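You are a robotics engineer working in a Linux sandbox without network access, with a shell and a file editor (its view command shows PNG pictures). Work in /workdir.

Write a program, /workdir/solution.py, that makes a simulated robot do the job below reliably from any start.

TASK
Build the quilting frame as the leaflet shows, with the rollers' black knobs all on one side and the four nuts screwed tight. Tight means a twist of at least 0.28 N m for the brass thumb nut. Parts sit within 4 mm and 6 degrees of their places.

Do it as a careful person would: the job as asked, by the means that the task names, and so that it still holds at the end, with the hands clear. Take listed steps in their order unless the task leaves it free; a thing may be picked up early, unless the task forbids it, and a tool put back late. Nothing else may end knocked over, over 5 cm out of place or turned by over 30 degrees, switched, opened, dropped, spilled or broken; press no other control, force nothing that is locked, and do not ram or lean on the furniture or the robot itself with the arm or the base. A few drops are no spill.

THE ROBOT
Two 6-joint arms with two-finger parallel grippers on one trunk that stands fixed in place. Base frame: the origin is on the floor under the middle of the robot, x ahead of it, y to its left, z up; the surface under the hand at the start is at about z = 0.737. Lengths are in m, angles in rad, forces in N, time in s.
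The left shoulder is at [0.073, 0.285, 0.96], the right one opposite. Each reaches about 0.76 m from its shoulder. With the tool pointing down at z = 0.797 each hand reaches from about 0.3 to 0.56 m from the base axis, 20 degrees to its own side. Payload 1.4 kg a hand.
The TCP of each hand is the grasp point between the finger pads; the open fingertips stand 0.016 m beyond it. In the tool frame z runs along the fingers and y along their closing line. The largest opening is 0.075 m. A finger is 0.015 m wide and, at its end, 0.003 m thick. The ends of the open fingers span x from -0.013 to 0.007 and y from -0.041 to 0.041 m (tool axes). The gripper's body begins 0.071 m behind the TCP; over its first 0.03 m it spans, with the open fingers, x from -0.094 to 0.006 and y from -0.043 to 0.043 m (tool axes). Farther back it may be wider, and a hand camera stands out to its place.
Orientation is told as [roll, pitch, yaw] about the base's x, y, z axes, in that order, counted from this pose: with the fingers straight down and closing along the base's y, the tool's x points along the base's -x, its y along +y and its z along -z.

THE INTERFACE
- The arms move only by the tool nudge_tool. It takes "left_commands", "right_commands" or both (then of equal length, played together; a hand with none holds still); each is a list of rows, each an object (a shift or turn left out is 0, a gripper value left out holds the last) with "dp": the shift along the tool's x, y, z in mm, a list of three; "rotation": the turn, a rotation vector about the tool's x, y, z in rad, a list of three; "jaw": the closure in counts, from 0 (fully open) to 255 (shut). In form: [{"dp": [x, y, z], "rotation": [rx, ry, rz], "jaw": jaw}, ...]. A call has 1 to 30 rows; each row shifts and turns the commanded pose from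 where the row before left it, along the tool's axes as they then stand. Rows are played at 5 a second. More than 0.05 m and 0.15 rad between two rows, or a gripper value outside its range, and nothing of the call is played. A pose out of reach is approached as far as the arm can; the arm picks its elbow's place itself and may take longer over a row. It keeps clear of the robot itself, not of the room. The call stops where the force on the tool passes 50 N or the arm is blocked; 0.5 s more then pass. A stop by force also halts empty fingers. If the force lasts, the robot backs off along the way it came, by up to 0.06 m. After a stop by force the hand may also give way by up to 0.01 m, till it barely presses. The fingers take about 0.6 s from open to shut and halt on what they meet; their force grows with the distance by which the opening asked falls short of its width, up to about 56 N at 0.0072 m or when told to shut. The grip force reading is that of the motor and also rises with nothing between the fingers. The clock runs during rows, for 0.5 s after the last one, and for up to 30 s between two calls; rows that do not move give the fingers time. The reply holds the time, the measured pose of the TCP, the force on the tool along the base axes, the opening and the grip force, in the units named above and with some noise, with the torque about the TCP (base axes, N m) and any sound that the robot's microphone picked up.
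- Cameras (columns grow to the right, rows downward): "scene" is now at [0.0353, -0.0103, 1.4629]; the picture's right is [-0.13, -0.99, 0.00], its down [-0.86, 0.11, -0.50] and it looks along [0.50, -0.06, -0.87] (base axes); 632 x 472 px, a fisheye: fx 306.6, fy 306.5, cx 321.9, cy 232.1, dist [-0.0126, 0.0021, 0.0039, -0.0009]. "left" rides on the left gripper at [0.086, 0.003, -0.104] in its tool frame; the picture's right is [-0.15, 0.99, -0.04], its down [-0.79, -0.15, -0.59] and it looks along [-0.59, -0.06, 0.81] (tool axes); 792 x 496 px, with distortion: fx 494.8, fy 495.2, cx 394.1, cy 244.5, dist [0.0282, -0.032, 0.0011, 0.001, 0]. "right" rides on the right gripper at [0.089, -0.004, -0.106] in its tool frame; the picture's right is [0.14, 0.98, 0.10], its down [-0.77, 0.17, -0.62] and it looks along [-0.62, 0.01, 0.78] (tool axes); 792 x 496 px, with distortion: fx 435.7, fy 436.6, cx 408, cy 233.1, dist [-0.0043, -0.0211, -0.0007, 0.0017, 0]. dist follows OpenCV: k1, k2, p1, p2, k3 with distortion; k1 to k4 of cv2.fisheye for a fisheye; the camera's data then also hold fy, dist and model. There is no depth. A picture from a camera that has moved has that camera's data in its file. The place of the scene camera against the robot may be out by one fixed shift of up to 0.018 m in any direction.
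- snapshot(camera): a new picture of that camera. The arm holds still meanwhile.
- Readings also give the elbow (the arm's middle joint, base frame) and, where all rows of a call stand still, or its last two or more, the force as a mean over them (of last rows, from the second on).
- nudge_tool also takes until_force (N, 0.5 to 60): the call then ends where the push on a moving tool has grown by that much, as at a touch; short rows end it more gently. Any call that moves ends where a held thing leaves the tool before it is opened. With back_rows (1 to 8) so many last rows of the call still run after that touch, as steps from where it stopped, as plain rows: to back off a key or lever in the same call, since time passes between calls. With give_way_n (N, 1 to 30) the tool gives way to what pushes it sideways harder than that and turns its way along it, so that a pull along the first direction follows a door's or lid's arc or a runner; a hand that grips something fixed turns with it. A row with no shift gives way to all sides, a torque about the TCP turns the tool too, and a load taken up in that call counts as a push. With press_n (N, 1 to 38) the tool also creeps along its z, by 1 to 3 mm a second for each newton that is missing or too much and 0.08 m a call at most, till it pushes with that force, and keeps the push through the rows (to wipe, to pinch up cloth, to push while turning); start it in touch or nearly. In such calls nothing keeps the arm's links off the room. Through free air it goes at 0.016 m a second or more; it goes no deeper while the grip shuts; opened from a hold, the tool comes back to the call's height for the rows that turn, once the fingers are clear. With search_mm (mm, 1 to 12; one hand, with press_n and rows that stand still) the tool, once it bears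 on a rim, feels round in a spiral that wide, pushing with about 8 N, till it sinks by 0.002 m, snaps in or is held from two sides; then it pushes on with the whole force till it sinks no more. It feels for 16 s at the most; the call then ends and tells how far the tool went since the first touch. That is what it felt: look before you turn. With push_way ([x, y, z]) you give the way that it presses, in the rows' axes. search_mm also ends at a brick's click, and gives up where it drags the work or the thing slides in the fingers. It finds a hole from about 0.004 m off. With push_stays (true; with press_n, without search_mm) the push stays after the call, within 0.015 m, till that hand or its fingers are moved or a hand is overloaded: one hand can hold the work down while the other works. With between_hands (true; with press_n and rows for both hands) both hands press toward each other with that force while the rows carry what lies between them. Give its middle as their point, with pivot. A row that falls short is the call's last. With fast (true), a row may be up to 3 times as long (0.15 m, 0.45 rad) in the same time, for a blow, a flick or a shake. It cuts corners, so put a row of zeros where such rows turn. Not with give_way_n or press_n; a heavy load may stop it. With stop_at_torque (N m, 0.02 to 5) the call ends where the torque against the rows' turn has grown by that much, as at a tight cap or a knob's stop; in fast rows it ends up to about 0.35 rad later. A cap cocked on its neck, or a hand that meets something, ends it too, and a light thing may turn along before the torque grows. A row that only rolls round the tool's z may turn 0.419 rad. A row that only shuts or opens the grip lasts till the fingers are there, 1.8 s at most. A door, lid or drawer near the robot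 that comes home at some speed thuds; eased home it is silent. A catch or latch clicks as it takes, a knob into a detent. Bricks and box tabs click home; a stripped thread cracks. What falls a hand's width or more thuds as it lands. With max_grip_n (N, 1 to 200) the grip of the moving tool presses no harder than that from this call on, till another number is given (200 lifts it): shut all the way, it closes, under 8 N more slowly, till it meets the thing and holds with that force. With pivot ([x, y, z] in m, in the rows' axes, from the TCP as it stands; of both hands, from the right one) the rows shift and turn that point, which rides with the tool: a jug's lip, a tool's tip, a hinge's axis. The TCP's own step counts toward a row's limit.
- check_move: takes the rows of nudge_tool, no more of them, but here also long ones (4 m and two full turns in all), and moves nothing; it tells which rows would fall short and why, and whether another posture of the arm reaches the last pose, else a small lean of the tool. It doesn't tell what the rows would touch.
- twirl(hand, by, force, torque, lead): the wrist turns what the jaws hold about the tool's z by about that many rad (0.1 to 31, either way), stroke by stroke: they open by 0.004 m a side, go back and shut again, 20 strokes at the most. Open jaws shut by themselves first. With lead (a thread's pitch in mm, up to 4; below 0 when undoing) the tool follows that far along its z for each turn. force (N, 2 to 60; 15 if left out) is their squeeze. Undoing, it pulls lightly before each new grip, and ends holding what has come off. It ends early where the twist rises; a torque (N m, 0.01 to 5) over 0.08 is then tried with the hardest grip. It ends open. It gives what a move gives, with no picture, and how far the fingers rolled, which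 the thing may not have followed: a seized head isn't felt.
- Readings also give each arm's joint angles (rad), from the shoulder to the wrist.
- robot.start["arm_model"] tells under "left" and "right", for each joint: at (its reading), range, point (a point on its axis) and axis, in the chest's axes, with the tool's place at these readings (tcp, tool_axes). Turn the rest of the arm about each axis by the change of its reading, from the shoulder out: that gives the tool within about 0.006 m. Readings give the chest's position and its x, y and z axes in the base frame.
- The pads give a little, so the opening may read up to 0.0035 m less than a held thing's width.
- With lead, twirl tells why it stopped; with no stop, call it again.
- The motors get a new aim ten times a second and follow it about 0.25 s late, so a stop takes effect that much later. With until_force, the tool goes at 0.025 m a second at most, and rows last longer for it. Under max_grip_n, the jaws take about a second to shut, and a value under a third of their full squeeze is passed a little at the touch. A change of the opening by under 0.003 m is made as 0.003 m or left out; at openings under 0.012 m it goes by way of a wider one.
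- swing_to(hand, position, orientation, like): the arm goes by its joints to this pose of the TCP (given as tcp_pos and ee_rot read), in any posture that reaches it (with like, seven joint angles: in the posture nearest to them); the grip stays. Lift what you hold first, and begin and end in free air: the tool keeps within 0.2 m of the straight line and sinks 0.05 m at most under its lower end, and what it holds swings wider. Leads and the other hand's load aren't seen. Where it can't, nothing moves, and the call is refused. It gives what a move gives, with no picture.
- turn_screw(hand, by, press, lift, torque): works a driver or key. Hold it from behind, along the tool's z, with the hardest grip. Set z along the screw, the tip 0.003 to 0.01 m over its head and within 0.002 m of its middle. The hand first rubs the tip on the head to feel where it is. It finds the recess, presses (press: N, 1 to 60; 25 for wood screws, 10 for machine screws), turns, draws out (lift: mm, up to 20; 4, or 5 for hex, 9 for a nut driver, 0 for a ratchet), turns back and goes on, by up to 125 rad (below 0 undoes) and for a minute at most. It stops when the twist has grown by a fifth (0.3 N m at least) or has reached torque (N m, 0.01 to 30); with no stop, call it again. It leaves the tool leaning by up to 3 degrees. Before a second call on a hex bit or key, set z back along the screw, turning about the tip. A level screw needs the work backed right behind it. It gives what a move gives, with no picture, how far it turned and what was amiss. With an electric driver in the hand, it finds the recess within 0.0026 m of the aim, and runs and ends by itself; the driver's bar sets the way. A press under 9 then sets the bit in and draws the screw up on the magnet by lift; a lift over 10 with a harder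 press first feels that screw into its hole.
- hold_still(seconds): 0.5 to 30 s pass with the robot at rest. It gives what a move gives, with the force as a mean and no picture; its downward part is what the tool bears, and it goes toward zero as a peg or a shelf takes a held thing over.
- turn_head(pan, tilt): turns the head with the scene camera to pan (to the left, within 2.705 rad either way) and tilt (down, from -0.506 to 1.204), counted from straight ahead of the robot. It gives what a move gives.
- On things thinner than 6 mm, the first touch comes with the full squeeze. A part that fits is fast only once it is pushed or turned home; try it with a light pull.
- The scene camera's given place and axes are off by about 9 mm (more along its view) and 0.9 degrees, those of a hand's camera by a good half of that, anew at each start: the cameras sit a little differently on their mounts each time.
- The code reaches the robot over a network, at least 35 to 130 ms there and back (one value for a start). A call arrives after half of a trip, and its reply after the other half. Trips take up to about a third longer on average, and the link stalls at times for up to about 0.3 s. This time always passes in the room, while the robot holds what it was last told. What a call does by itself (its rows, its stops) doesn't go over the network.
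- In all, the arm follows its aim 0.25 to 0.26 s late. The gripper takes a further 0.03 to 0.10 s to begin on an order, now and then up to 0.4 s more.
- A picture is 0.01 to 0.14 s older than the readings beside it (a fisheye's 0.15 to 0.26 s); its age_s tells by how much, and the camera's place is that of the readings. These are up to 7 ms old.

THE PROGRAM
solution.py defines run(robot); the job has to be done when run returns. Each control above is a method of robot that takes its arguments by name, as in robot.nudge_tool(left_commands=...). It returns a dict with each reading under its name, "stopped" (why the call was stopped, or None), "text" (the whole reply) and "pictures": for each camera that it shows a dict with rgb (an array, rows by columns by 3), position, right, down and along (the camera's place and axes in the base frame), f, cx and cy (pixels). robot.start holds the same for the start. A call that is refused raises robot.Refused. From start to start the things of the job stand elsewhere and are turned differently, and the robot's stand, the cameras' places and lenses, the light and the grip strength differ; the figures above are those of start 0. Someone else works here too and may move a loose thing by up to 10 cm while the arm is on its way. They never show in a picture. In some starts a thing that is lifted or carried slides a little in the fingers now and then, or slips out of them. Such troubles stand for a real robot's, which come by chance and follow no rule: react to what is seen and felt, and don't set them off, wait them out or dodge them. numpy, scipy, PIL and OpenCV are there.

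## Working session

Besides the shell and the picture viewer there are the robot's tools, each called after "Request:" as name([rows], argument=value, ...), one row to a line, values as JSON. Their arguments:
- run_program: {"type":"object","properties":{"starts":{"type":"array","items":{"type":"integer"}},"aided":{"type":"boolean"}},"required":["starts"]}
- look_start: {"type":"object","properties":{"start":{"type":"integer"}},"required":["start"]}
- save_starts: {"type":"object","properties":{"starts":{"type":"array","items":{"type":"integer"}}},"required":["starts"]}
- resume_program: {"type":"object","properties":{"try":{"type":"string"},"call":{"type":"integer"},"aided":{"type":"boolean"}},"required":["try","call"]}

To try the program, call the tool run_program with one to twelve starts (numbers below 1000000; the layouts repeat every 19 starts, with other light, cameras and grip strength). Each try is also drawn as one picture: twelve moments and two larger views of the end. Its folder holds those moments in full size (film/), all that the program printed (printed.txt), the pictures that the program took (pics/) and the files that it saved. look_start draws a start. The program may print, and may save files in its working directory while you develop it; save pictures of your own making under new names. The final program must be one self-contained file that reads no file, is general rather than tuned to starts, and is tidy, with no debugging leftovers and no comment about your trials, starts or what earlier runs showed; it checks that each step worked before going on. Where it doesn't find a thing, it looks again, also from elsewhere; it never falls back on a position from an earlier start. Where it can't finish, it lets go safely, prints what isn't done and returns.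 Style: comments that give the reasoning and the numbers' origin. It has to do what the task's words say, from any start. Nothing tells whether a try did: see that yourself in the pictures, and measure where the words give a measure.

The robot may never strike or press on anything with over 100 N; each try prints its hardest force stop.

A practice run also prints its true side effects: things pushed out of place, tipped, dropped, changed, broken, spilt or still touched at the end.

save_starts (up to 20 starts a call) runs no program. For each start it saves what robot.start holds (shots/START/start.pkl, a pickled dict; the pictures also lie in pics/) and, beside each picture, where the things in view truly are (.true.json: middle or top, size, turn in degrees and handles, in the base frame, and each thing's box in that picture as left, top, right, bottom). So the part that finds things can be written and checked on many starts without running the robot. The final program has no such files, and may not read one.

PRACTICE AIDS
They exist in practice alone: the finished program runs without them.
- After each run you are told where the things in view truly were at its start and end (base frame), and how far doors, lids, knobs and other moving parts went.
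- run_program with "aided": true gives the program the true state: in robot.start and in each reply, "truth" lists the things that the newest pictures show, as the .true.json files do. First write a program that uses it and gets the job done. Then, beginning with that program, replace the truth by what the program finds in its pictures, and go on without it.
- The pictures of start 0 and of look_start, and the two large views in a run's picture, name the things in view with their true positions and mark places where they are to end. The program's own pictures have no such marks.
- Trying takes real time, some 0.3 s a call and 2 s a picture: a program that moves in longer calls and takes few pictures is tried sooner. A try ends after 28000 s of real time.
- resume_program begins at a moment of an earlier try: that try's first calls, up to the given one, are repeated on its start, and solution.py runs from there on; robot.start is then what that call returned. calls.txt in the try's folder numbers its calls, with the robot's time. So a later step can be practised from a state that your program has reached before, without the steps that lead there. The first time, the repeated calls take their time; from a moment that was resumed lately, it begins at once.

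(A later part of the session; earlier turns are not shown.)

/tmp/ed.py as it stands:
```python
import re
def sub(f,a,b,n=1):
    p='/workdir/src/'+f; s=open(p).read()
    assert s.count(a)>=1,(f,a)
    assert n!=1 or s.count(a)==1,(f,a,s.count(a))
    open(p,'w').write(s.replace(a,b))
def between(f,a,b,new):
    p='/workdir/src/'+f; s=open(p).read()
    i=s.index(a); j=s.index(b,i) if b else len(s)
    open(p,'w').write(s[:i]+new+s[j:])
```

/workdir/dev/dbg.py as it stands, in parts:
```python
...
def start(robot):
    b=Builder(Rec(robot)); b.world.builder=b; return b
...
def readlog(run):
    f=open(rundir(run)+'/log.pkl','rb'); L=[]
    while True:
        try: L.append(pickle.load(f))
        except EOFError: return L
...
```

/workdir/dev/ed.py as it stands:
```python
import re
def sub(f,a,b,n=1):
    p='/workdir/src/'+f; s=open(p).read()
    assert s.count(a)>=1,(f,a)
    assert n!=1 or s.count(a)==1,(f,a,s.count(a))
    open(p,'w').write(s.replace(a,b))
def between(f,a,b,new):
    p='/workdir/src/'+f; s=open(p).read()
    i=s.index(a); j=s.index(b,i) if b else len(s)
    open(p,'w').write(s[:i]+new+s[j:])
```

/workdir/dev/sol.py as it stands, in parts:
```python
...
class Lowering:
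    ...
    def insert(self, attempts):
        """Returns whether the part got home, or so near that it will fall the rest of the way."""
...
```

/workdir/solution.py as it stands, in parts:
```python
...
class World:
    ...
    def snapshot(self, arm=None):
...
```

```bash
cd /workdir && cat src/e_find.py
```

```text
# ------------------------------------------------------------------------------------------
# Finding things whose place is unknown
# ------------------------------------------------------------------------------------------
TABLE_HEIGHT = .737  # as told, to within a centimetre or so; the filter refines it


class PlanView:
    """A picture redrawn as seen from above on a level plane; rows go along y, columns along x."""
    CELL = 2 * MM

    def __init__(self, picture, middle, half):
        x, y = np.meshgrid(*(np.arange(-h, h, self.CELL) for h in half))
        points = np.stack([x, y, 0 * x], -1) + middle
        pixels = picture.project(points)
        shown = picture.inside(pixels, 2) & ((points - picture.pose[:3, 3]) @ picture.pose[:3, 2] > .03)
        shown[:2, :2] |= not shown.any()
        window = np.ix_(shown.any(1), shown.any(0))
        self.points, self.shown = points[window], shown[window]
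        self.colours = cv2.blur(picture.colours(pixels[window]), (3, 3))

    def sweep(self, image, yaws, rate):
        """Best rating and its yaw for each cell; rate sees the image with that yaw along its rows."""
        h, w = image.shape[:2]
        best, best_yaw = np.full((h, w), -np.inf, np.float32), np.zeros((h, w))
        for yaw in yaws:
            c, s = abs(np.cos(yaw)), abs(np.sin(yaw))
            size = int(w * c + h * s) + 2, int(w * s + h * c) + 2
            A = cv2.getRotationMatrix2D((w / 2, h / 2), yaw / DEG, 1)
            A[:, 2] += (np.array(size) - (w, h)) / 2
            rating = rate(cv2.warpAffine(image, A, size, borderMode=cv2.BORDER_REPLICATE))
            rating = cv2.warpAffine(rating, A, (w, h), flags=cv2.INTER_LINEAR | cv2.WARP_INVERSE_MAP)
            best_yaw[rating > best] = yaw
            best = np.maximum(best, rating)
        return np.where(self.shown, best, -np.inf), best_yaw

    def peaks(self, rating, yaws, count):
        tops = np.argwhere((rating == cv2.dilate(rating, np.ones((13, 13)))) & (rating > 0))
        tops = sorted(map(tuple, tops), key=lambda cell: -rating[cell])[:count]
        return [(rating[cell], self.points[cell], yaws[cell]) for cell in tops]


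def slid(image, dx, dy):
    """The image's values at an offset, in cells, from each cell."""
    return np.roll(image, (-round(dy), -round(dx)), (0, 1))


def strangeness(colours, ground):
    """From 0 to 1, how unlike the ground about it each cell of a ground is, by the measure of
    that ground's own grain."""
    residual = colours - np.median(colours[ground], 0)
    odd = ((residual / [.08, .08, .4]) ** 2).sum(2)
    for _ in range(3):
        weight = (ground / (1 + (odd / 8) ** 2))[..., None]
        residual = colours - cv2.blur(weight * colours, (45, 45)) / (cv2.blur(weight, (45, 45))[..., None] + 1e-9)
        grain = np.cov(residual[ground].T, aweights=weight[ground][:, 0]) + np.diag([.006, .006, .03]) ** 2
        odd = (residual @ np.linalg.inv(grain) * residual).sum(2)
    return odd / (odd + 16)


def kin(colours, material, slack):
    """Whether colours, counted from the mat's, are about as near to a material's as to any other."""
    colours = np.minimum(colours, COLOURS[BRASS][1])
    misses = {m: norm((colours - c) * [1, 1, .2], axis=-1) for m, c in COLOURS.items()}
    return misses[material] < np.min(list(misses.values()), 0) + slack


def rate_oblong(image, length, width):
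    """How much more an image holds in a rectangle of this size (cells) than beside it and than
    beyond its ends; the grain, a rim or a shadow's edge goes on there."""
    along, across = int(length * .48) * 2 + 1, int(width * .45) * 2 + 1
    strips, caps = cv2.blur(image, (along, 3)), cv2.blur(image, (7, across))
    sides = sum(slid(strips, 0, k * (width / 2 + 6)) for k in (-1, 1))
    ends = sum(slid(caps, k * (length / 2 + 7), 0) for k in (-1, 1))
    return cv2.blur(image, (along, across)) - .3 * np.maximum(sides, ends) - .1 * (sides + ends)


# Length and width (mm) of what stands out of each part as it lies.
FOOTPRINTS = dict(rail=(BAR_LENGTH, RAIL_HEIGHT), keeper=(BAR_LENGTH, BAR_WIDTH - 2), leg=(LEG_BODY + TENON, LEG_SIDE),
                  roller=(ROLLER_BODY - 20, ROLLER_DIAMETER), nut=(NUT_DIAMETER, NUT_DIAMETER))
# The turns that bring it onto each face on which it can lie.
ATTITUDES = dict(rail=[k * np.pi / 2 * EX for k in (0, 1, -1, 2)], keeper=[0 * EX, np.pi / 2 * EX],
                 roller=[0 * EZ, np.pi * EZ], nut=[0 * EX, np.pi * EX])
BARS = 'keeper', 'rail'
PROOF = 8  # evidence of a find: wrong ones stay under 7, a part in full view has 15 to 80
FEW_EDGES = dict(nut=.5, keeper=.65)  # but a nut has only 10, and a keeper bar on its edge 12


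def tumbles(kind):
    """Turns that a fallen part may have, each with its middle's rough height over the board.  A leg
    may lie, lean or stand anyhow; the others may lie on top of the frame or lean against it."""
    tilts = (np.arange(-104, 105, 13) if kind == 'leg' else np.arange(-36, 37, 12)) * DEG
    yaws = np.arange(0, np.pi, 13 / FOOTPRINTS[kind][0])
    for face, tilt, yaw in itertools.product(ATTITUDES.get(kind, [0 * EX]), tilts, yaws):
        height = 25 + 50 * max(0, np.cos(tilt)) if kind == 'leg' else 125 - 90 * abs(np.sin(tilt))
        yield turn(yaw * EZ) @ turn(tilt * EY) @ turn(face), height * MM


class Finder:
    """Proposes poses from a plan view and lets the filter's edge fit judge them."""

    def __init__(self, world, seats):
        self.world, self.seats = world, seats  # seats: the holders' and the frame's places
        self.mat_colours, self.newest = {}, (None, None)

    def colour_at(self, picture, body, points, material=None, tops=False):
        """The median colour that shows at some of a body's points, with tops only on the faces that
        look up the most; NaN if most of the points are out of sight."""
        scenery, eye = self.world.scenery(picture), picture.pose[:3, 3]
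        points = apply(body.pose, points * self.world.scale)
        depth, owner, materials, normals = cast(scenery, eye, points - eye)
        own, pixels = owner // 100 == scenery.index(body), picture.project(points)
        shown = picture.inside(pixels) & (own | (depth > 1) if material is None else own & (materials == material))
        if shown.mean() <= .25:
            return np.full(3, np.nan)
        if tops:
            shown &= normals[:, 2] > normals[shown, 2].max() - .1
        return np.median(picture.colours(pixels[None, shown])[0], 0)

    def knob_shows(self, picture, roller):
        """A roller's edges are much alike either way round.  But its knob is darker than the other
        end, where that can be seen, and by 0.5 to 1.5 than the cloth."""
        solid = roller.solids[-1]
        knob, cloth, plain = (self.colour_at(picture, roller, k * solid.middle + .7 * (solid.corners - solid.middle))[2]
                              for k in (1, 0, -1))
        return knob < cloth - .3 and not plain < knob

    def ends_show(self, picture, keeper):
        """Away from the board, a table's dark rim looks much like a keeper bar.  But it runs on,
        whereas beyond both ends of a bar the paler table top shows."""
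        patch = np.array(list(itertools.product((-3, 0, 3), repeat=3))) * MM
        light = [self.colour_at(picture, keeper, patch + k * BAR_LENGTH * MM * EX)[2] for k in (-.6, -.3, .3, .6)]
        return self.off_board([keeper.pose[:3, 3]])[0] < .06 or light[0] > light[1] + .2 and light[3] > light[2] + .2

    def off_board(self, points):
        return box_distance(apply(inverse(self.world.board.pose), points), *self.world.board.bounds)

    def right_colour(self, picture, body):
        """Whether what shows in a body's place has its colour."""
        if body.kind == 'roller' and not self.knob_shows(picture, body):
            return False
        if body.kind == 'keeper' and not self.ends_show(picture, body):
            return False
        if picture.arm not in self.mat_colours:
            return True
        material, bar = body.solids[0].material, body.kind in BARS
        colour = self.colour_at(picture, body, .7 * SKINS[body.kind], material, bar) - self.mat_colours[picture.arm]
        if not bar:
            return kin(colour, material, .02)
        # The two woods' tints overlap, so the lightness of the lit face has to help.  This measure
        # is -0.8 for the dark wood and 0.35 for the pale one, give or take 0.2; in between, edges decide.
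        paleness = colour @ [-3, 1, 1]
        wooden = kin(colour, DARK, .05) or kin(colour, LIGHT, .02)  # a sheen greys the dark wood
        return wooden and (paleness > -.45 if material == LIGHT else paleness < -.05)

    def unexplained(self, picture):
        """A plan view at half a lying part's height, how strange each of its cells looks, and
        where a ground should show.  Also notes the mat's colour, which tells the camera's cast."""
        w, eye = self.world, picture.pose[:3, 3]
        view = PlanView(picture, w.board.pose[:3, 3] + .006 * EZ, (.33, .66))
        _, owner, _, normal = cast(w.scenery(picture), eye, view.points.reshape(-1, 3) - eye)
        owner = np.where(view.shown.ravel() & (normal[:, 2] > .9), owner, 0).reshape(view.shown.shape)
        strange, bare = np.zeros(owner.shape), np.zeros(owner.shape, bool)
        for which in (-1, 1, 100):  # the table, the mat, the base
            ground = cv2.erode(np.uint8(owner == which), np.ones((3, 3))) > 0
            if ground.sum() > 500:
                strange, bare = strange + ground * strangeness(view.colours, ground), bare | ground
                if which == 1:
                    self.mat_colours[picture.arm] = np.median(view.colours[ground], 0)
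        return view, strange, bare

    def board(self, picture):
        """The blue mat is colder than the table around it and than the base on it."""
        w, view = self.world, PlanView(picture, [.5, 0, TABLE_HEIGHT + BOARD_SIZE[2] * MM], (.4, .8))

        def rate(warmth):
            def total(length, width):
                size = tuple(int(v * w.mm / view.CELL / 2) * 2 + 1 for v in (length, width))
                return cv2.blur(warmth, size, borderType=cv2.BORDER_REPLICATE) * length * width, length * width
            (outer, n2), (mat, n1) = total(BOARD_SIZE[0] + 30, BOARD_SIZE[1] + 30), total(*BOARD_SIZE[:2])
            base, n0 = total(*BASE_SIZE[:2])
            base = slid(base, BASE_X * w.mm / view.CELL, 0)
            return (outer - mat) / (n2 - n1) + base / n0 - 2 * (mat - base) / (n1 - n0)

        warmth = view.colours[..., :2].sum(2)
        warmth = np.clip(warmth - np.percentile(warmth[view.shown], 2), 0, .45)
        for _, point, yaw in view.peaks(*view.sweep(warmth, np.arange(-20, 21, 1.5) * DEG, rate), 3):
            before = w.save()
            w.put(w.board, None, flat(point, yaw), spread(10, 10, 0, 2))
            w.put(w.base, w.board, w.on(w.board, flat([BASE_X * MM, 0, BASE_SIZE[2] * MM])), spread(4, 0, 0, 1))
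            if w.fit_best(picture, w.scenery(picture), [w.board, w.base], 9) > GOOD_MATCH:
                return True
            w.restore(before)
        return False

    def proposals(self, picture, kind):
        """Spots and yaws at which something like a part shows, the likeliest first."""
        w = self.world
        if self.newest[0] is not picture:
            self.newest = picture, self.unexplained(picture)
        view, strange, bare = self.newest[1]
        if picture.arm not in self.mat_colours:
            return []
        coloured = kin(view.colours - self.mat_colours[picture.arm], SHAPES[kind][0].material, .06)
        image = np.float32(np.where(bare, strange * (.5 + .5 * coloured), .25))
        length, width = np.array(FOOTPRINTS[kind]) * w.mm / view.CELL
        rating, yaws = view.sweep(image, np.arange(0, np.pi, 4.5 / length), lambda i: rate_oblong(i, length, width))
        # Far from the board it is more likely the leaflet or the floor that looks strange.
        away = self.off_board(view.points.reshape(-1, 3))
        rating = rating - np.clip(4 * (away - .05), 0, .3).reshape(rating.shape)
        return [(point, yaw) for value, point, yaw in view.peaks(rating, yaws, 30) if value > .2]

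    def explained(self, point):
        """Whether a part is known to lie at a point."""
        return any(box_distance(apply(inverse(b.pose), [point]) / b.scale, *b.bounds)[0] < .006
                   for b in self.world.known()[2:])

    def share_in_view(self, picture, kind, M):
        return picture.inside(picture.project(apply(M, SKINS[kind] * self.world.scale)), 0).mean()

    def lying(self, picture, kind, point, yaw, attitude):
        """The pose of a part that lies on the ground, if its middle shows at a point."""
        eye, M = picture.pose[:3, 3], pose(turn(yaw * EZ) @ turn(attitude), point)
        for _ in range(2):  # slide along the ray to the height at which it rests
            middle = eye + (point - eye) * (M[2, 3] - eye[2]) / (point[2] - eye[2])
            M = self.world.rest(kind, pose(M[:3, :3], middle))
        return M

    def guesses(self, picture, body, point, yaw):
        """For each way of lying: the body, its pose, and that pose's spread."""
        w, kind = self.world, body.kind
        for M in (self.lying(picture, kind, point, yaw, attitude) for attitude in ATTITUDES[kind]):
            leans = np.ptp(w.floors(apply(M, SKINS[kind] * w.scale))) > MM  # across the board's or the base's rim
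            if self.share_in_view(picture, kind, M) > .9 or body.relative is not None:
                yield body, M, spread(5, .5 + 3 * leans, 6 * leans, 2.5 * (kind != 'nut'))

    def wild_guesses(self, picture, body, point, yaw):
        """The same for a part that has tumbled: a nut may stand on its rim, and a long part may
        lie on something that is known, or about a centimetre high on something that is not."""
        w, kind = self.world, body.kind
        if kind == 'nut':
            for yaw in np.arange(8) * np.pi / 4:
                yield body, self.lying(picture, kind, point, yaw, np.pi / 2 * EX), spread(5, .5, 3, 12)
            return
        for M in (self.lying(picture, kind, point, yaw, attitude) for attitude in ATTITUDES[kind]):
            poses = [shifted(M, .01 * EZ)]
            for slide in (0, .015, -.015):
                N = w.propped(body, shifted(M, slide * turn(yaw * EZ)[:, 0]))
                if all(abs(difference(N, other) / TUMBLE)[2:].max() > 1.5 for other in [M, *poses]):
                    poses.append(N)
            yield from ((body, N, TUMBLE) for N in poses if self.share_in_view(picture, kind, N) > .9)

    def clues(self, picture, part):
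        """What speaks for a part at each pixel: for each of eight directions, an edge nearby that
        nothing known explains; then a warm colour, as of wood, and a cold one."""
        smooth = cv2.GaussianBlur(picture.rgb, (0, 0), 1)
        down, right = np.gradient(smooth, axis=(0, 1))
        squared = ((right + 1j * down) ** 2).sum(2)  # its angle is twice the slope's
        slope, angle = np.float32(np.sqrt(abs(squared))), np.angle(squared) / 2
        pixels, across = np.mgrid[:picture.size[0], :picture.size[1]].T, np.stack([np.cos(angle), np.sin(angle)], -1)
        crest = slope >= np.maximum(lookup(slope, pixels + across), lookup(slope, pixels - across))
        scenery = [body for body in self.world.scenery(picture) if body is not part]
        _, owner, material, normal = cast(scenery, picture.pose[:3, 3], picture.rays(pixels[::2, ::2]))
        faces, shown = (cv2.resize(np.float32(values).reshape(pixels[::2, ::2, 0].shape), picture.size)
                        for values in (owner + normal @ [.1, .2, .4], (material < FINGER) | (owner == 0)))
        known = cv2.morphologyEx(faces, cv2.MORPH_GRADIENT, np.ones((3, 3))) > .05
        clear = crest * np.clip((slope / (smooth.mean(2) + 30) - .025) / .06, 0, np.where(known, .4, 1))
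        edges = [cv2.dilate(clear * np.clip(2.5 * np.cos(2 * angle - k * np.pi / 4) - 1.3, 0, 1), np.ones((5, 5))) - .3
                 for k in range(8)]
        warmth = (picture.colours(pixels) - self.mat_colours[picture.arm])[..., :2].sum(2)
        warm = np.clip((warmth - .35) / .2, 0, 1)
        return np.float32([*edges, warm - 1, -warm]) * shown

    def scan(self, picture, part):
        """Guesses for a part that the plan view misses, pale on pale or high up: slide its outline
        in every attitude over the picture, tile by tile, and keep the poses that fit best."""
        if picture.fisheye or picture.arm not in self.mat_colours:
            return []
        w, eye, half, found = self.world, picture.pose[:3, 3], 66, []
        maps = np.pad(self.clues(picture, part), [(0, 0), (half, half), (half, half)], constant_values=-.3)
        windows = np.lib.stride_tricks.sliding_window_view(maps, (2 * half,) * 2, (1, 2))[..., ::3, ::3]
        model, (middle, ends) = Body(part.kind), np.array(part.bounds) * w.scale
        model.scale, axis = w.scale, np.eye(3)[LONG_AXIS[part.kind]]
        spine = middle + np.outer(np.arange(-ends @ axis, ends @ axis, 4 * MM), axis)
        cold = (spine[:, 2] > LEG_BODY * w.mm) | (part.kind == 'roller')  # a stud, or cloth
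        ground, margin = (w.board, .15) if part.kind == 'leg' else (w.base, .08)
        tiles = np.mgrid[half:picture.size[0]:2 * half, half:picture.size[1]:2 * half].reshape(2, -1).T
        for (tile, ray), (R, height) in itertools.product(zip(tiles, picture.rays(tiles)), tumbles(part.kind)):
            point = eye + ray * (w.board.pose[2, 3] + height - eye[2]) / min(ray[2], -.1)
            beside = box_distance(apply(inverse(ground.pose), [point]) * [1, 1, 0], *ground.bounds)[0]
            if norm(point - eye) < .52 and beside < margin:
                model.pose = pose(R, point) @ pose(p=-middle)
                edges = Edges(picture, [model], [model])
                layers = np.r_[np.round(np.arctan2(*edges.normals.T[::-1]) * 8 / np.pi) % 8, 8 + cold].astype(int)
                pixels = np.vstack([edges.pixels, picture.project(apply(model.pose, spine))])
                columns, rows = np.clip(pixels.round().astype(int), 0, picture.size).T
                score = windows[layers, rows, columns].sum(0) / np.sqrt(len(rows))
                shift = 3 * np.array(np.unravel_index(score.argmax(), score.shape)[::-1]) - half
                swing = np.cross(unit(ray), unit(picture.rays([tile + shift])[0]))
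                found.append((-score.max(), turned(model.pose, swing, eye)))
        poses = []
        for _, M in sorted(found, key=by_cost):
            if len(poses) < 12 and all(norm(difference(M, N) * [1, 1, 1, .04, .04, .04]) > .018 for N in poses):
                poses.append(M)
        if part.kind == 'leg':
            return [(part, self.sunk(part, M, eye), 1.3 * TUMBLE) for M in poses]
        return [(part, M, spread(9, 15, 8, 5)) for M in poses]

    def sunk(self, leg, M, eye):
        """M moved down along the line of sight till the core of a leg there comes to rest."""
        w = self.world
        ray, core = apply(M, leg.bounds[0] * w.scale) - eye, apply(M, SKINS['leg'] * [.3, .3, 1] * w.scale)
        for shift in np.outer(np.arange(.05, -.05, -.003), ray / ray[2]):
            if w.lifts(leg, core + shift).max() > -.009 * norm(M[:2, 2]):
                break
        return shifted(M, shift)

    def doubles(self, picture, body):
        """Whether most of a body's place in a picture is that of another part of its kind."""
        eye, others = picture.pose[:3, 3], [b for b in self.world.known(body.kind) if b is not body]
        core = .8 * SKINS[body.kind] + .2 * body.bounds[0]
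        return (cast(others, eye, apply(body.pose, core * body.scale) - eye)[1] >= 0).mean() > .7

    def buried(self, body):
        """Whether a body's middle would lie within the base, where no part can be."""
        base, middle = self.world.base, apply(body.pose, [body.bounds[0] * body.scale])
        return box_distance(apply(inverse(base.pose), middle) / base.scale, *base.bounds)[0] < MM

    def choose(self, picture, guesses, needed):
        """Adopt the guess with the most evidence, if that is more than needed; returns its body."""
        w, chosen, least = self.world, None, GOOD_MATCH - .05
        before = best = w.save()
        for body, M, deviations in list(guesses):
            w.restore(before)
            w.put(body, w.carrier(M), M, deviations)
            w.fit_best(picture, w.scenery(picture), [body], 6 if deviations[3] else 3)
            print('         try', body.kind, M[:3, 3].round(3).tolist(), np.round(body.marks, 2).tolist(), self.right_colour(picture, body))
            shows = body.match > least and body.evidence > needed and not self.buried(body)
            if shows and self.right_colour(picture, body) and not self.doubles(picture, body):
                chosen, best, needed = body, w.save(), body.evidence + 2  # the likelier guesses come first
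                least = max(least, body.match - .12)  # a shape with more edges must not win by their number
        w.restore(best)
        w.aim_camera(picture)
        return chosen

    def seated(self, picture, kind):
        """Seek missing parts at the free seats for their kind."""
        w = self.world
        # A roller can lie farther along its cradle, and a nut farther down its stud.
        deviations = 1e-3 * np.array([3 if kind == 'roller' else .5, .5, 4 if kind == 'nut' else .3, 0, 0, 20])
        for M in (w.where(seat) for seat in self.seats if seat.kind == kind):
            free = all(norm((b.pose - M)[:3, 3]) > .02 for b in w.known(kind))
            if free and w.missing(kind) and self.share_in_view(picture, kind, M) > .6:
                guesses = [(w.missing(kind)[0], M @ flat(0 * EZ, yaw), deviations) for yaw in (0, np.pi)]
                self.choose(picture, guesses, PROOF)

    def parts(self, picture, proof=PROOF, tumbled=()):
        """Seek all missing parts in a hand's picture; those of some kinds may have tumbled.  In some
        light the two kinds of bar look much alike, so both are tried wherever one of them may lie."""
        w, tried = self.world, []
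        bars = {bar: bar.pose for kind in BARS for bar in w.missing(kind)}
        for kind in tumbled:
            self.seated(picture, kind)
        for kind in (kind for kind in ATTITUDES if w.missing(kind)):
            alike, needed = BARS if kind in BARS else (kind,), proof * FEW_EDGES.get(kind, 1)
            spots = (spot for spot in self.proposals(picture, kind) if not self.explained(spot[0])
                     and all(kinds != alike or norm(spot[0] - point) > .01 for kinds, point in tried))
            for point, yaw in itertools.islice(spots, len(w.missing(kind)) + 2):
                tried.append((alike, point))
                bodies = [w.missing(k)[0] for k in alike if w.missing(k) and w.missing(kind)]
                guesses = [guess for body in bodies for guess in self.guesses(picture, body, point, yaw)
                           if body.kind in tumbled or guess[1][2, 2] > -.5]  # a rail on its teeth looks like a keeper
                found = self.choose(picture, guesses, needed)
                for body in [found] if found else bodies:
                    if body.kind in tumbled and not (found and found.match > CLEAR_MATCH):
                        self.choose(picture, self.wild_guesses(picture, body, point, yaw),
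                                    self.surpassing(found) if found else 1.3 * needed)
        for kind in tumbled:
            if w.missing(kind) and (kind == 'leg' or any(seat.part for seat in self.seats)):
                self.unexplained(picture)
                self.choose(picture, self.scan(picture, w.missing(kind)[0]), proof * (.65 if kind == 'nut' else 1.3))
        for bar, last_seen in bars.items():
            self.realign(picture, bar)
            # A true bar nearly always matches by over 0.72, the leaflet's foot or the base's side by
            # up to 0.69.  So a find like that only counts when the search has lowered its demands.
            if bar.parent and bar.match < .7 and proof >= PROOF:
                w.forget(bar)
                bar.pose = last_seen

    def realign(self, picture, part):
        """Two of a rail's three notches also fit if it is believed one notch too far along."""
        if part.kind == 'rail' and part.parent and part.match < CLEAR_MATCH + .05:
            poses = [shifted(part.pose, k * NOTCH_PITCH * self.world.mm * part.pose[:3, 0]) for k in (-1, 1)]
            deviations = np.sqrt(abs(np.diag(self.world.P)[part.slot])) + spread(2, 0, 0, 1)
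            self.choose(picture, [(part, M, deviations) for M in poses], max(part.evidence + PROOF / 2, PROOF))

    @staticmethod
    def surpassing(part):
        """The evidence that it takes to overturn what is believed of a part."""
        return 1.3 * max(part.evidence, 0) + PROOF / 2

    def review(self, picture, part):
        """From close by, make sure on which face a bar or a nut lies, and how a fallen leg does."""
        self.realign(picture, part)
        if part.kind in (*BARS, 'nut'):
            guesses = self.guesses(picture, part, part.pose[:3, 3], yaw_of(part.pose))
            self.choose(picture, guesses, self.surpassing(part))
        elif part.kind == 'leg' and part.match < CLEAR_MATCH and part.pose[2, 2] < np.cos(3 * DEG):
            self.choose(picture, self.scan(picture, part), max(self.surpassing(part), 1.3 * PROOF))
```

```bash
cd /workdir && sed -n 345,480p runs/043_start395/log.txt | grep -v " try .*False" | cut -c1-200; python3 - <<'EOF'
import sys; sys.path.insert(0,'/workdir/dev')
from dbg import *
L=readlog('043_start395'); last=None
for i,(n,k,r) in enumerate(L):
    if i<535 or not r.get('pictures'): continue
    ts=[(t['centre'],t['yaw'],t['tilt']) for t in r.get('truth',[]) if t['name']=='keeper bar']
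    if ts!=last and i<680: print(i,ts)
    last=ts
EOF
```

```text
         try keeper [0.709, 0.066, 0.743] [0.51, 39.0, -6.38] True
         try keeper [0.712, 0.064, 0.749] [0.71, 29.0, 1.37] True
         try keeper [0.712, 0.064, 0.755] [0.54, 29.9, -4.78] True
         try keeper [0.709, 0.066, 0.753] [0.5, 41.9, -12.31] True
         try keeper [0.709, 0.066, 0.759] [0.52, 43.4, -9.43] True
         try keeper [0.716, 0.04, 0.739] [0.17, 52.2, -29.07] True
         try keeper [0.713, 0.042, 0.743] [0.23, 54.71, -28.59] True
         try keeper [0.716, 0.04, 0.749] [0.06, 59.2, -40.43] True
         try keeper [0.567, 0.091, 0.82] [0.81, 44.7, 7.38] True
         try keeper [0.742, 0.09, 0.862] [0.57, 65.7, -0.25] True
         try keeper [0.601, 0.111, 0.854] [0.22, 102.56, -39.81] True
         try keeper [0.582, 0.082, 0.805] [0.72, 47.7, 1.52] True
  look #570 right cam 0.5mm 0.30deg s=0.9559 f=0.84 (0.2s) 
TAKE keeper 9 right False 52.50000000004396 0.019117858551894875
  look #575 right cam 1.5mm 0.09deg s=0.9559 f=0.88 (0.3s) 
         try keeper [0.533, -0.202, 0.749] [0.87, 41.08, 9.51] True
         try keeper [0.519, -0.205, 0.753] [0.09, 25.18, -19.02] True
  look #577 right cam 0.4mm 0.13deg s=0.9559 f=0.88 (1.6s)  leg4:0.56/24
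  look #583 right cam 0.1mm 0.17deg s=0.9559 f=0.83 (0.5s)  kee12:0.89/23 ERR[-1.9 -0.1  0.7] tilt 0/0.5
  look #585 right cam 1.0mm 0.26deg s=0.9560 f=0.82 (2.4s)  leg4:0.52/27 rol8:0.51/16 kee12:0.70/23 ERR[-1.9 -0.5 -0.2] tilt 0/0.6
      lower 6.3 11.3
  look #590 right cam 2.2mm 0.16deg s=0.9559 f=0.86 (2.0s)  leg4:0.47/19 kee12:0.82/44[ 1.6 -0.5 11.7][ 0.2  0.1 -0.3]
  look #595 left cam 0.5mm 0.07deg s=0.9559 f=0.87 (0.4s) 
  look #598 scene cam 0.2mm 0.01deg s=0.9559 f=0.00 (0.4s)  leg5:0.61/26 kee12:0.56/35
  look #601 right cam 1.8mm 0.28deg s=0.9559 f=0.87 (0.2s)  kee12:0.62/44
         try keeper [0.581, 0.079, 0.83] [0.55, 4.2, 0.37] True
         try keeper [0.585, -0.03, 0.81] [0.88, 4.05, 3.34] True
  look #604 scene cam 0.2mm 0.01deg s=0.9559 f=0.00 (0.4s)  leg5:0.59/26 kee12:0.54/34
         try keeper [0.852, 0.084, 0.739] [0.56, 78.57, -6.91] True
         try keeper [0.847, 0.084, 0.743] [0.6, 77.59, -5.13] True
         try keeper [0.852, 0.084, 0.749] [0.6, 78.7, -3.24] True
         try keeper [0.847, 0.084, 0.753] [0.59, 77.67, -3.44] True
         try keeper [0.373, 0.441, 0.753] [0.64, 36.07, 0.58] True
TAKE keeper 9 left True 22.503079434007443 0.019117854214436816
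  look #607 left cam 0.9mm 0.18deg s=0.9560 f=0.84 (0.3s)  leg2:0.63/22
  look #609 left cam 0.5mm 0.11deg s=0.9560 f=0.84 (0.2s) 
  look #615 left cam 0.5mm 0.06deg s=0.9561 f=0.85 (0.2s)  kee12:0.83/88 ERR[-0.2 -0.4  0.1] tilt 1/0.9
  look #617 left cam 0.5mm 0.06deg s=0.9561 f=0.85 (0.2s)  kee12:0.86/83 ERR[ 0.5 -0.6 -0.1] tilt 1/0.7
  look #619 left cam 0.2mm 0.06deg s=0.9561 f=0.85 (0.2s)  kee12:0.86/82 ERR[0.2 0.2 0.1] tilt 0/0.3
  look #625 left cam 0.4mm 0.16deg s=0.9561 f=0.84 (0.5s)  kee12:0.86/75[ 1.2 -0.   0.8][0.1 5.5 0. ] ERR[-0.2  0.2 -0.1] tilt 5/5.1
  look #631 left cam 2.3mm 0.26deg s=0.9561 f=0.85 (0.9s)  kee12:0.74/61[0.9 0.  2.1][-0.2  6.1  0.2] ERR[ 1.7 -0.6 -0.3] tilt 5/4.8
      dip 27.9
      wiggled 27.9
  look #637 left cam 0.8mm 0.43deg s=0.9561 f=0.84 (0.7s)  kee12:0.70/42[ 1.7 -0.   1.6][ 0.1  7.5 -0.1] ERR[ 1.  -0.9  0.2] tilt 7/6.7
      seen 34.4
  look #641 right cam 1.1mm 0.27deg s=0.9561 f=0.87 (1.7s)  boa0:0.63/173 bas1:0.63/11 leg2:0.62/23 leg3:0.30/26 kee12:0.73/64
  look #642 left cam 1.9mm 0.29deg s=0.9561 f=0.85 (0.6s)  leg3:0.05/21 rol9:0.54/8 rol10:0.61/11 kee12:0.63/42 ERR[ 1.9 -1.  -0.8] tilt 2/1.5
  look #648 right cam 0.8mm 0.06deg s=0.9561 f=0.87 (1.8s)  leg2:0.51/23 leg3:0.30/25 kee12:0.75/67
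  look #649 left cam 1.0mm 0.15deg s=0.9561 f=0.87 (0.7s)  leg3:0.08/22 rol9:0.45/9 kee12:0.63/42 ERR[ 1.  -0.3 -0. ] tilt 1/1.0
  look #655 right cam 0.4mm 0.04deg s=0.9561 f=0.87 (1.6s)  leg2:0.47/23 leg3:0.34/25 kee12:0.72/68
  look #656 left cam 0.3mm 0.06deg s=0.9561 f=0.87 (0.6s)  leg3:0.06/20 rol9:0.54/9 kee12:0.66/41 ERR[ 0.6 -0.5  0.3] tilt 1/0.7
      dip 30.8
      wiggled 24.8
  look #664 right cam 1.0mm 0.08deg s=0.9561 f=0.87 (1.7s)  leg2:0.65/16 leg3:0.33/20 rai6:0.54/66 kee12:0.71/71
  look #665 left cam 0.7mm 0.30deg s=0.9561 f=0.85 (0.7s)  leg3:0.08/10 rai6:0.25/18 kee12:0.76/41 ERR[-0.4 -0.4  0.5] tilt 0/0.4
      seen 24.2
Trying again, as a keeper does not go in.
  look #670 scene cam 0.2mm 0.02deg s=0.9561 f=0.00 (0.4s)  leg5:0.62/26
  look #672 left cam 0.3mm 0.13deg s=0.9561 f=0.87 (2.0s)  leg3:0.07/18 rol9:0.46/11 kee12:0.70/41 ERR[ 0.5 -0.3 -0.6] tilt 0/0.4
  look #674 left cam 0.3mm 0.11deg s=0.9561 f=0.87 (1.1s)  leg3:0.15/10 rol9:0.62/6 kee12:0.66/42 ERR[ 0.1 -0.3  0.4] tilt 0/0.1
  look #680 left cam 0.4mm 0.11deg s=0.9561 f=0.87 (1.3s)  leg3:0.27/10 rai6:0.64/11 kee12:0.66/42 ERR[-0.1 -0.4 -0.1] tilt 1/0.6
537 [([0.537, 0.119, 0.865], 180.0, 0), ([0.528, -0.2, 0.752], -174.0, 0)]
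556 [([0.536, 0.119, 0.865], 180.0, 0), ([0.528, -0.2, 0.752], -174.0, 0)]
583 [([0.536, 0.119, 0.865], 180.0, 0), ([0.528, -0.202, 0.776], -174.0, 0)]
585 [([0.536, 0.119, 0.865], 180.0, 0), ([0.539, 0.115, 0.881], 179.0, 0)]
590 [([0.538, 0.118, 0.865], -179.0, 0), ([0.539, 0.117, 0.877], 179.0, 0)]
615 [([0.534, 0.119, 0.934], -179.0, 0), ([0.536, 0.118, 0.945], 179.0, 1)]
617 [([0.537, 0.242, 0.887], -180.0, 1), ([0.538, 0.242, 0.899], 179.0, 1)]
619 [([0.537, 0.243, 0.884], -179.0, 0), ([0.538, 0.242, 0.896], 179.0, 0)]
625 [([0.538, 0.244, 0.877], -179.0, 6), ([0.54, 0.243, 0.89], 180.0, 5)]
631 [([0.543, 0.244, 0.876], -179.0, 6), ([0.544, 0.244, 0.89], 180.0, 5)]
637 [([0.542, 0.244, 0.874], -179.0, 8), ([0.542, 0.244, 0.887], 180.0, 7)]
641 [([0.54, 0.246, 0.88], -179.0, 3), ([0.539, 0.245, 0.893], 180.0, 2)]
642 [([0.54, 0.246, 0.88], -179.0, 3), ([0.539, 0.246, 0.894], 180.0, 2)]
648 [([0.538, 0.247, 0.881], -180.0, 2), ([0.537, 0.246, 0.894], 179.0, 1)]
655 [([0.539, 0.245, 0.882], -180.0, 2), ([0.538, 0.245, 0.895], 180.0, 1)]
664 [([0.536, 0.246, 0.872], -180.0, 0), ([0.535, 0.246, 0.884], 180.0, 0)]
670 [([0.536, 0.246, 0.882], 180.0, 1), ([0.534, 0.246, 0.896], 180.0, 0)]
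672 [([0.538, 0.246, 0.886], 180.0, 1), ([0.536, 0.246, 0.899], 180.0, 0)]
674 [([0.539, 0.245, 0.876], 180.0, 1), ([0.537, 0.245, 0.888], 179.0, 0)]
```

```bash
cd /workdir && cat > dev/probe.py <<'EOF'
import sys; sys.path.insert(0,'/workdir/dev')
import ed  # keeps this probe from counting as a self-contained program
def run(robot):
    r = robot.snapshot(camera='scene')
    print('tcp', robot.start.get('left_tcp_pos'), robot.start.get('left_ee_rot'), robot.start.get('left_contact_force'))
    for t in r.get('truth', []):
        if t['name'] in ('frame leg', 'notched rail') and t['centre'][1] < .1:
            print(t['name'], t['centre'], t['yaw'], t['tilt'])
EOF
cp dev/probe.py solution.py
```

```text
(no output)
```

Request:
resume_program(try="042_start395", call=269, aided=true)

```text
start 395: the program ran to its end; ended at 556 s after 1 calls; force stops 0; side effects: frame rail2 is still touched; picture: runs/044_start395/film.png
truly, at the start (base frame, m): frame leg middle [0.398, -0.257, 0.814], turned 89.0 degrees; frame leg middle [0.465, -0.258, 0.814], turned 180.0 degrees; frame leg middle [0.532, -0.26, 0.814], turned 92.0 degrees; frame leg middle [0.599, -0.261, 0.814], turned 89.0 degrees; notched rail middle [0.469, 0.352, 0.757], turned -2.0 degrees; notched rail middle [0.433, -0.079, 0.757], turned 8.0 degrees; quilt roller middle [0.514, 0.498, 0.763], turned -1.0 degrees; quilt roller middle [0.513, 0.441, 0.763], turned -1.0 degrees; quilt roller middle [0.511, 0.383, 0.763], turned -1.0 degrees; keeper bar middle [0.552, -0.128, 0.752], turned 178.0 degrees; keeper bar middle [0.528, -0.2, 0.752], turned -174.0 degrees; brass thumb nut middle [0.369, 0.214, 0.753], turned 158.0 degrees; brass thumb nut middle [0.407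, 0.147, 0.753], turned 132.0 degrees; brass thumb nut middle [0.398, 0.106, 0.753], turned -30.0 degrees; brass thumb nut middle [0.4, 0.009, 0.753], turned -21.0 degrees; project board middle [0.506, 0.119, 0.753], turned -91.0 degrees
truly, at the end (base frame, m): frame leg middle [0.463, -0.008, 0.814], turned 179.0 degrees; notched rail middle [0.524, -0.009, 0.891], turned -1.0 degrees; quilt roller middle [0.514, 0.498, 0.763], turned -1.0 degrees; keeper bar middle [0.552, -0.128, 0.752], turned 178.0 degrees; keeper bar middle [0.528, -0.2, 0.752], turned -174.0 degrees; brass thumb nut middle [0.368, 0.214, 0.753], turned 158.0 degrees; brass thumb nut middle [0.407, 0.146, 0.753], turned 132.0 degrees; brass thumb nut middle [0.398, 0.106, 0.753], turned -30.0 degrees; brass thumb nut middle [0.4, 0.009, 0.753], turned -21.0 degrees; frame base middle [0.536, 0.117, 0.756], turned -91.0 degrees; project board middle [0.506, 0.119, 0.753], turned -91.0 degrees; quilting frame leaflet middle [0.879, 0.211, 0.869], turned -88.0 degrees
tcp [0.5276, 0.0001, 0.8926] [0.028, -0.552, -0.038] [-13.2, 7.3, -4.6]
frame leg [0.463, -0.008, 0.814] 179.0 0
notched rail [0.524, -0.009, 0.891] -1.0 3
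```

```bash
cd /workdir && cat src/d_world.py
```

```text
# ------------------------------------------------------------------------------------------
# The estimate of the scene
# ------------------------------------------------------------------------------------------
KIT = dict(board=1, base=1, leg=4, rail=2, roller=3, keeper=2, nut=4)
# A part in its place shows about 0.8 of its edges, one a few mm off 0.65, a wrong place 0.25.
GOOD_MATCH, CLEAR_MATCH = .55, .76


def spread(shift, height, tilt, yaw):
    """Standard deviations of a pose from mm and degrees."""
    return np.array([shift * MM, shift * MM, height * MM, tilt * DEG, tilt * DEG, yaw * DEG])


# How far a part is sought that may have slid between the pads, along the mat, or onto something.
SLIP = np.array([5 * MM, .7 * MM, 5 * MM, 1.5 * DEG, 6 * DEG, 1.5 * DEG])
SHOVE, TUMBLE = spread(8, 0, 0, 4), spread(7, 7, 6, 4)


def root_of(covariance):
    """L with L L' = covariance, leaving out the directions that are fixed."""
    values, vectors = np.linalg.eigh(covariance)
    free = values > 1e-13
    return vectors[:, free] * np.sqrt(values[free])


class World:
    """Kalman filter over the kit's scale, the head camera's error, both arms' errors and every
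    part's pose."""
    SCALE, HEAD = 0, slice(1, 7)

    def __init__(self, link):
        self.link, self.rng = link, np.random.default_rng(0)
        n = len(ARM_ERRORS)
        self.arms = [Arm(link, name, slice(7 + i * n, 7 + (i + 1) * n))
                     for i, name in enumerate(('left', 'right'))]
        kinds = [kind for kind, count in KIT.items() for _ in range(count)]
        first = 7 + 2 * n
        self.bodies = [Body(kind, slice(first + 6 * i, first + 6 * i + 6)) for i, kind in enumerate(kinds)]
        self.board, self.base = self.bodies[:2]
        self.scale, self.head = .965, np.zeros(6)
        self.P = np.diag(np.r_[.03, spread(9, 13, .7, .7), ARM_ERRORS, ARM_ERRORS,
                               np.zeros(6 * len(kinds))] ** 2)

    # --- book-keeping
    @property
    def mm(self):
        """One millimetre of the kit's drawing, in metres."""
        return self.scale * MM

    def known(self, kind=None):
        return [b for b in self.bodies if b.relative is not None and kind in (None, b.kind)]

    def missing(self, kind):
        return [b for b in self.bodies if b.relative is None and b.kind == kind]

    def on(self, parent, relative):
        """Pose in the base frame of a pose on a part, whose lengths go with the kit's scale."""
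        if parent is None:
            return relative
        factor = 1 if isinstance(parent, Arm) else self.scale
        return parent.pose @ pose(relative[:3, :3], relative[:3, 3] * factor)

    def other(self, arm):
        return self.arms[arm is self.arms[0]]

    def where(self, place):
        """A place's pose, moved along with the parts that it rests on."""
        offsets = [(s.part.relative - s.relative)[:3, 3] * [1, 1, 0] for s in place.supports if s.part]
        return self.on(place.parent, shifted(place.relative, np.mean(offsets or [0 * EZ], 0)))

    def floors(self, points):
        """The height of the table, the board or the base under each point."""
        heights = np.full(len(points), self.board.pose[2, 3] - BOARD_SIZE[2] * self.mm)
        for body, size in ((self.board, BOARD_SIZE), (self.base, BASE_SIZE)):
            if body.relative is not None:
                inside = abs(apply(inverse(body.pose), points)) < np.array(size) * self.mm / 2
                heights[inside[:, 0] & inside[:, 1]] = body.pose[2, 3]
        return heights

    def carrier(self, M):
        """The base or the board, whichever a loose part at M moves with."""
        return self.base if self.floors([M[:3, 3]])[0] > self.board.pose[2, 3] + .01 else self.board

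    def rest(self, kind, M):
        """M lowered or raised till a part there rests on what is under most of it."""
        points = apply(M, SKINS[kind] * self.scale)
        return shifted(M, EZ * (np.median(self.floors(points)) - points[:, 2].min()))

    def lifts(self, part, points):
        """How far each of a part's points has to rise to be above the ground and the low things on it."""
        eye = points.mean(0) + 5 * EZ
        depth = cast([b for b in self.known() if b is not part], eye, points - eye)[0]
        tops, floors = eye[2] + depth * (points[:, 2] - eye[2]), self.floors(points)
        return np.where(abs(tops - floors) < .045, tops, floors) - points[:, 2]

    def propped(self, part, M):
        """M raised and tilted till a long part there rests on the low things under it."""
        points = apply(M, SKINS[part.kind] * self.scale)
        axis, middle, lifts = M[:3, LONG_AXIS[part.kind]], points.mean(0), self.lifts(part, points)
        along = (points - middle) @ axis
        lift, slope = min(((lifts - along * slope).max(), slope) for slope in np.arange(-.6, .61, .02))
        return shifted(turned(M, np.arctan(slope) * np.cross(axis, EZ), middle), lift * EZ)

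    def refresh(self):
        for arm in self.arms:
            arm.pose = arm.fingers.pose = arm.true_pose(arm.q)
        for body in self.known():
            body.pose, body.scale = self.on(body.parent, body.relative), self.scale

    def put(self, body, parent, M, deviations):
        """Believe that a body is at M, carried by parent; deviations are in the parent's axes."""
        self.refresh()
        relative = M if parent is None else inverse(parent.pose) @ M
        factor = self.scale if isinstance(parent, Body) else 1
        self.forget(body)
        body.parent, body.relative = parent, pose(relative[:3, :3], relative[:3, 3] / factor)
        self.loosen(body, deviations)
        self.refresh()

    def forget(self, body):
        body.parent = body.relative = None
        self.P[body.slot, :] = self.P[:, body.slot] = 0

    def loosen(self, body, deviations):
        self.P[body.slot, body.slot] += np.diag(np.square(deviations))

    def change(self, x):
        self.scale += x[self.SCALE]
        self.head = self.head + x[self.HEAD]
        for arm in self.arms:
            arm.errors = arm.errors + x[arm.slot]
        for body in self.known():
            body.relative = nudged(body.relative, x[body.slot])
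        self.refresh()

    def save(self):
        return (self.scale, self.head, self.P.copy(), [a.errors for a in self.arms],
                [(b.parent, b.relative, b.pose, b.marks) for b in self.bodies])

    def restore(self, saved):
        self.scale, self.head, P, errors, beliefs = saved
        self.P = P.copy()
        for arm, e in zip(self.arms, errors):
            arm.errors = e
        for body, belief in zip(self.bodies, beliefs):
            body.parent, body.relative, body.pose, body.marks = belief
        self.refresh()

    # --- how the state moves what a picture shows
    def twist(self, thing):
        """Twist of an arm's or a body's origin for each state."""
        J = np.zeros((6, len(self.P)))
        if isinstance(thing, Arm):
            J[:, thing.slot] = thing.error_jacobian()
            return J
        axes = np.eye(3)
        if thing.parent is not None:
            axes, r = thing.parent.pose[:3, :3], thing.pose[:3, 3] - thing.parent.pose[:3, 3]
            J = lever(r) @ self.twist(thing.parent)
            if isinstance(thing.parent, Body):
                J[:3, self.SCALE] += r / self.scale
        if thing.slot:
            J[:, thing.slot] = lever(np.zeros(3), axes)
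        return J

    def aim_camera(self, picture):
        """Set a picture's true pose; returns its twist for each state."""
        arm = picture.arm
        if arm is None:
            picture.pose = picture.read @ nudged(np.eye(4), self.head)
            J = np.zeros((6, len(self.P)))
            J[:, self.HEAD] = lever(np.zeros(3), picture.read[:3, :3])
            return J
        picture.pose = arm.pose @ nudged(arm.camera, arm.errors[CAMERA])
        J = lever(picture.pose[:3, 3] - arm.pose[:3, 3]) @ self.twist(arm)
        J[:, arm.slot][:, CAMERA] = lever(np.zeros(3), arm.pose[:3, :3])
        return J

    def scenery(self, picture):
        """All that can show in a picture; the arms are rough blocks that only hide things."""
        bodies = self.known() + [DECK_SCREEN]
        for arm in self.arms:
            if arm is picture.arm or arm.held:
                bodies.append(arm.fingers)
            if arm is picture.arm:
                continue
            joints = arm.chain(arm.q)[1]
            hand = Body('robot', solids=[box([-40, 0, -140 if arm.held else -90], [120, 140, 220], UNKNOWN),
                                         box([60, 0, -115], [100, 50, 50], UNKNOWN)])
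            hand.pose = arm.pose
            bodies.append(hand)
            for a, b in zip(joints[1:4], joints[2:5]):
                limb = Body('robot', solids=[box([0, 0, 0], [norm(b - a) / MM + 90, 100, 100], UNKNOWN)])
                limb.pose = pose(Rotation.align_vectors([b - a], [EX])[0].as_matrix(), (a + b) / 2)
                bodies.append(limb)
        return bodies

    def predict(self, picture, scenery, wanted):
        """The edges of the wanted bodies, and their pixel shifts for each state."""
        camera = self.aim_camera(picture)
        edges = Edges(picture, scenery, wanted)
        motion = np.zeros((len(edges.body), 2, len(self.P)))
        for i in np.unique(edges.body):
            body, k = scenery[i], edges.body == i
            r, slope = edges.points[k] - body.pose[:3, 3], edges.slope[k]
            relative = self.twist(body) - lever(body.pose[:3, 3] - picture.pose[:3, 3]) @ camera
            motion[k] = np.concatenate([slope, np.cross(r[:, None], slope)], 2) @ relative
            if body.slot:
                motion[k, :, self.SCALE] += np.einsum('nij,nj->ni', slope, r) / self.scale
        return edges, motion

    def fit(self, picture, scenery, wanted, attempt=0):
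        """One Kalman update from the edges of the wanted bodies; sets their marks."""
        L = root_of(self.P)
        z = np.zeros(L.shape[1])  # the change so far, in units of the prior's spread
        for body in wanted:
            body.marks = 0.0, 0.0, 0.0
        for stage in ('wide', 'rough', 'fine')[0 if attempt else 1:]:
            edges, motion = self.predict(picture, scenery, wanted)
            if len(motion) < 8:
                self.change(-L @ z)
                return
            if stage == 'wide':
                step = edges.search(picture, motion @ L, self.rng, signed=attempt % 2)
            else:
                A = np.einsum('ni,nij->nj', edges.normals, motion) @ L
                sigmas = np.array([4, 3, 2.5, 2, 1.5] if stage == 'rough' else [2, 1.5, 1.2, 1.2])
                sigmas = sigmas * (.6 if picture.fisheye else 1)
                offsets, weights = edges.candidates(picture, int(2.5 * sigmas[0]) + 1)
                step = np.zeros(len(z))
                for i, sigma in enumerate(sigmas):
                    found, belief = nearest_edges(offsets, weights, A @ step, sigma)
                    if stage == 'fine' and i >= 2:
                        belief = belief * self.judge(scenery, edges, belief)
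                    # Neighbouring points share their errors, so none counts as better than 2 px.
                    w = belief / max(sigma, 2.0) ** 2
                    information = A.T @ (A * w[:, None]) + np.eye(len(z))
                    step = np.linalg.solve(information, A.T @ (w * found) - z)
            z = z + step
            self.change(L @ step)
        self.P = L @ np.linalg.solve(information, L.T)
        self.aim_camera(picture)

    @staticmethod
    def judge(scenery, edges, belief):
        """Rate each body by the share of its edges found, and say which points to trust.  A bar
        that is off lengthwise still shows its long edges, so its worst direction counts too."""
        trusted = np.zeros(len(belief), bool)
        for i in np.unique(edges.body):
            body, k = scenery[i], edges.body == i
            strength = edges.strength[k]
            ways = np.einsum('ni,nij->nj', edges.normals[k], edges.slope[k]) @ body.pose[:3, :3]
            weight = strength[:, None] * ways ** 2 / (ways ** 2).sum(1, keepdims=True)
            share = belief[k] @ strength / strength.sum()
            worst = ((belief[k] @ weight + 2 * share) / (weight.sum(0) + 2)).min()
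            # A nearly right shape still finds 45 % of its faint edges and 70 % of its clear ones.
            body.marks = (share + 2 * worst) / 3, strength.sum(), (belief[k] - .45 - .25 * strength).sum()
            trusted[k] = body.match > GOOD_MATCH - .1
        return trusted

    def fit_best(self, picture, scenery, wanted, tries):
        """Fit from where the bodies are believed to be; unless that is convincing, also from
        wide searches.  Leaves the best fit, or no change if none is any good; returns its match."""
        before, best = self.save(), None
        for attempt in range(tries + 1):
            self.restore(before)
            self.fit(picture, scenery, wanted, attempt)
            seen = sum(b.seen for b in wanted)
            score = sum(b.match * b.seen for b in wanted) / (seen + 1)
            if best is None or score > best[0]:
                best = score, self.save(), [b.marks for b in wanted]
            if best[0] > CLEAR_MATCH or seen == 0:
                break
        self.restore(best[1] if best[0] > GOOD_MATCH - .12 else before)
        for body, marks in zip(wanted, best[2]):
            body.marks = marks
        return best[0]

    # --- looking
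    def snapshot(self, arm=None):
        name = arm.name if arm else 'scene'
        picture = Picture(self.link.call('snapshot', camera=name)['pictures'][name], arm)
        if arm:
            arm.read(picture.read)
            arm.fingers.solids = finger_shapes(arm.opening)
        self.refresh()
        self.aim_camera(picture)
        return picture

    def doubt(self, body):
        """Roughly how far a body's ends may be from where they are believed, in m."""
        variance = np.diag(self.P)[body.slot]
        return np.sqrt(variance[:3].sum() + .06 ** 2 * variance[3:].sum())

    def age(self, arm, loaded):
        """Between pictures half of an arm's remainder fades and a new share comes in; a larger
        one if the hand presses on something, which bends the arm by a millimetre or two."""
        k = np.arange(len(self.P))[arm.slot][REMAINDER]
        arm.errors = arm.errors.copy()
        arm.errors[REMAINDER] /= 2
        self.P[k, :] /= 2
        self.P[:, k] /= 2
        self.P[k, k] += ARM_ERRORS[REMAINDER] ** 2 * (6 if loaded else .75) + arm.errors[REMAINDER] ** 2
        self.refresh()

    def family(self, body):
        return [b for b in self.known() if body in (b, b.parent)]

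    def absorb(self, picture, suspects=None, loaded=False):
        """Update everything from a picture.  The camera is fixed first, on what is well known,
        then each doubtful part is sought by itself.  suspects: for parts that may have slipped
        or been moved, how far to seek them unless they show clearly where they were."""
        scenery, arm, suspects = self.scenery(picture), picture.arm, suspects or {}
        if arm:
            self.age(arm, loaded)
            match = self.fit_best(picture, scenery, [arm.fingers], 0 if arm.calibrated else 8)
            arm.calibrated |= match > GOOD_MATCH
        else:
            self.P[self.HEAD, self.HEAD] += np.diag(spread(.5, .5, .1, .1) ** 2)
        groups = [self.family(b) for b in self.known()[1:] if b in suspects or self.doubt(b) > 3 * MM]
        steady = [b for b in self.known() if not any(b in group for group in groups)]
        for group in [steady, *groups]:
            before = self.save()
            match = self.fit_best(picture, scenery, group, 3)
            if group[0] in suspects and match < CLEAR_MATCH:
                stayed = self.save()
                self.restore(before)
                self.loosen(group[0], suspects[group[0]])
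                if self.fit_best(picture, scenery, group, 8) < max(match + .13, GOOD_MATCH):
                    self.restore(stayed)
        self.aim_camera(picture)

    def look(self, arm=None, suspects=None, loaded=False):
        picture = self.snapshot(arm)
        self.absorb(picture, suspects, loaded)
        return picture
```

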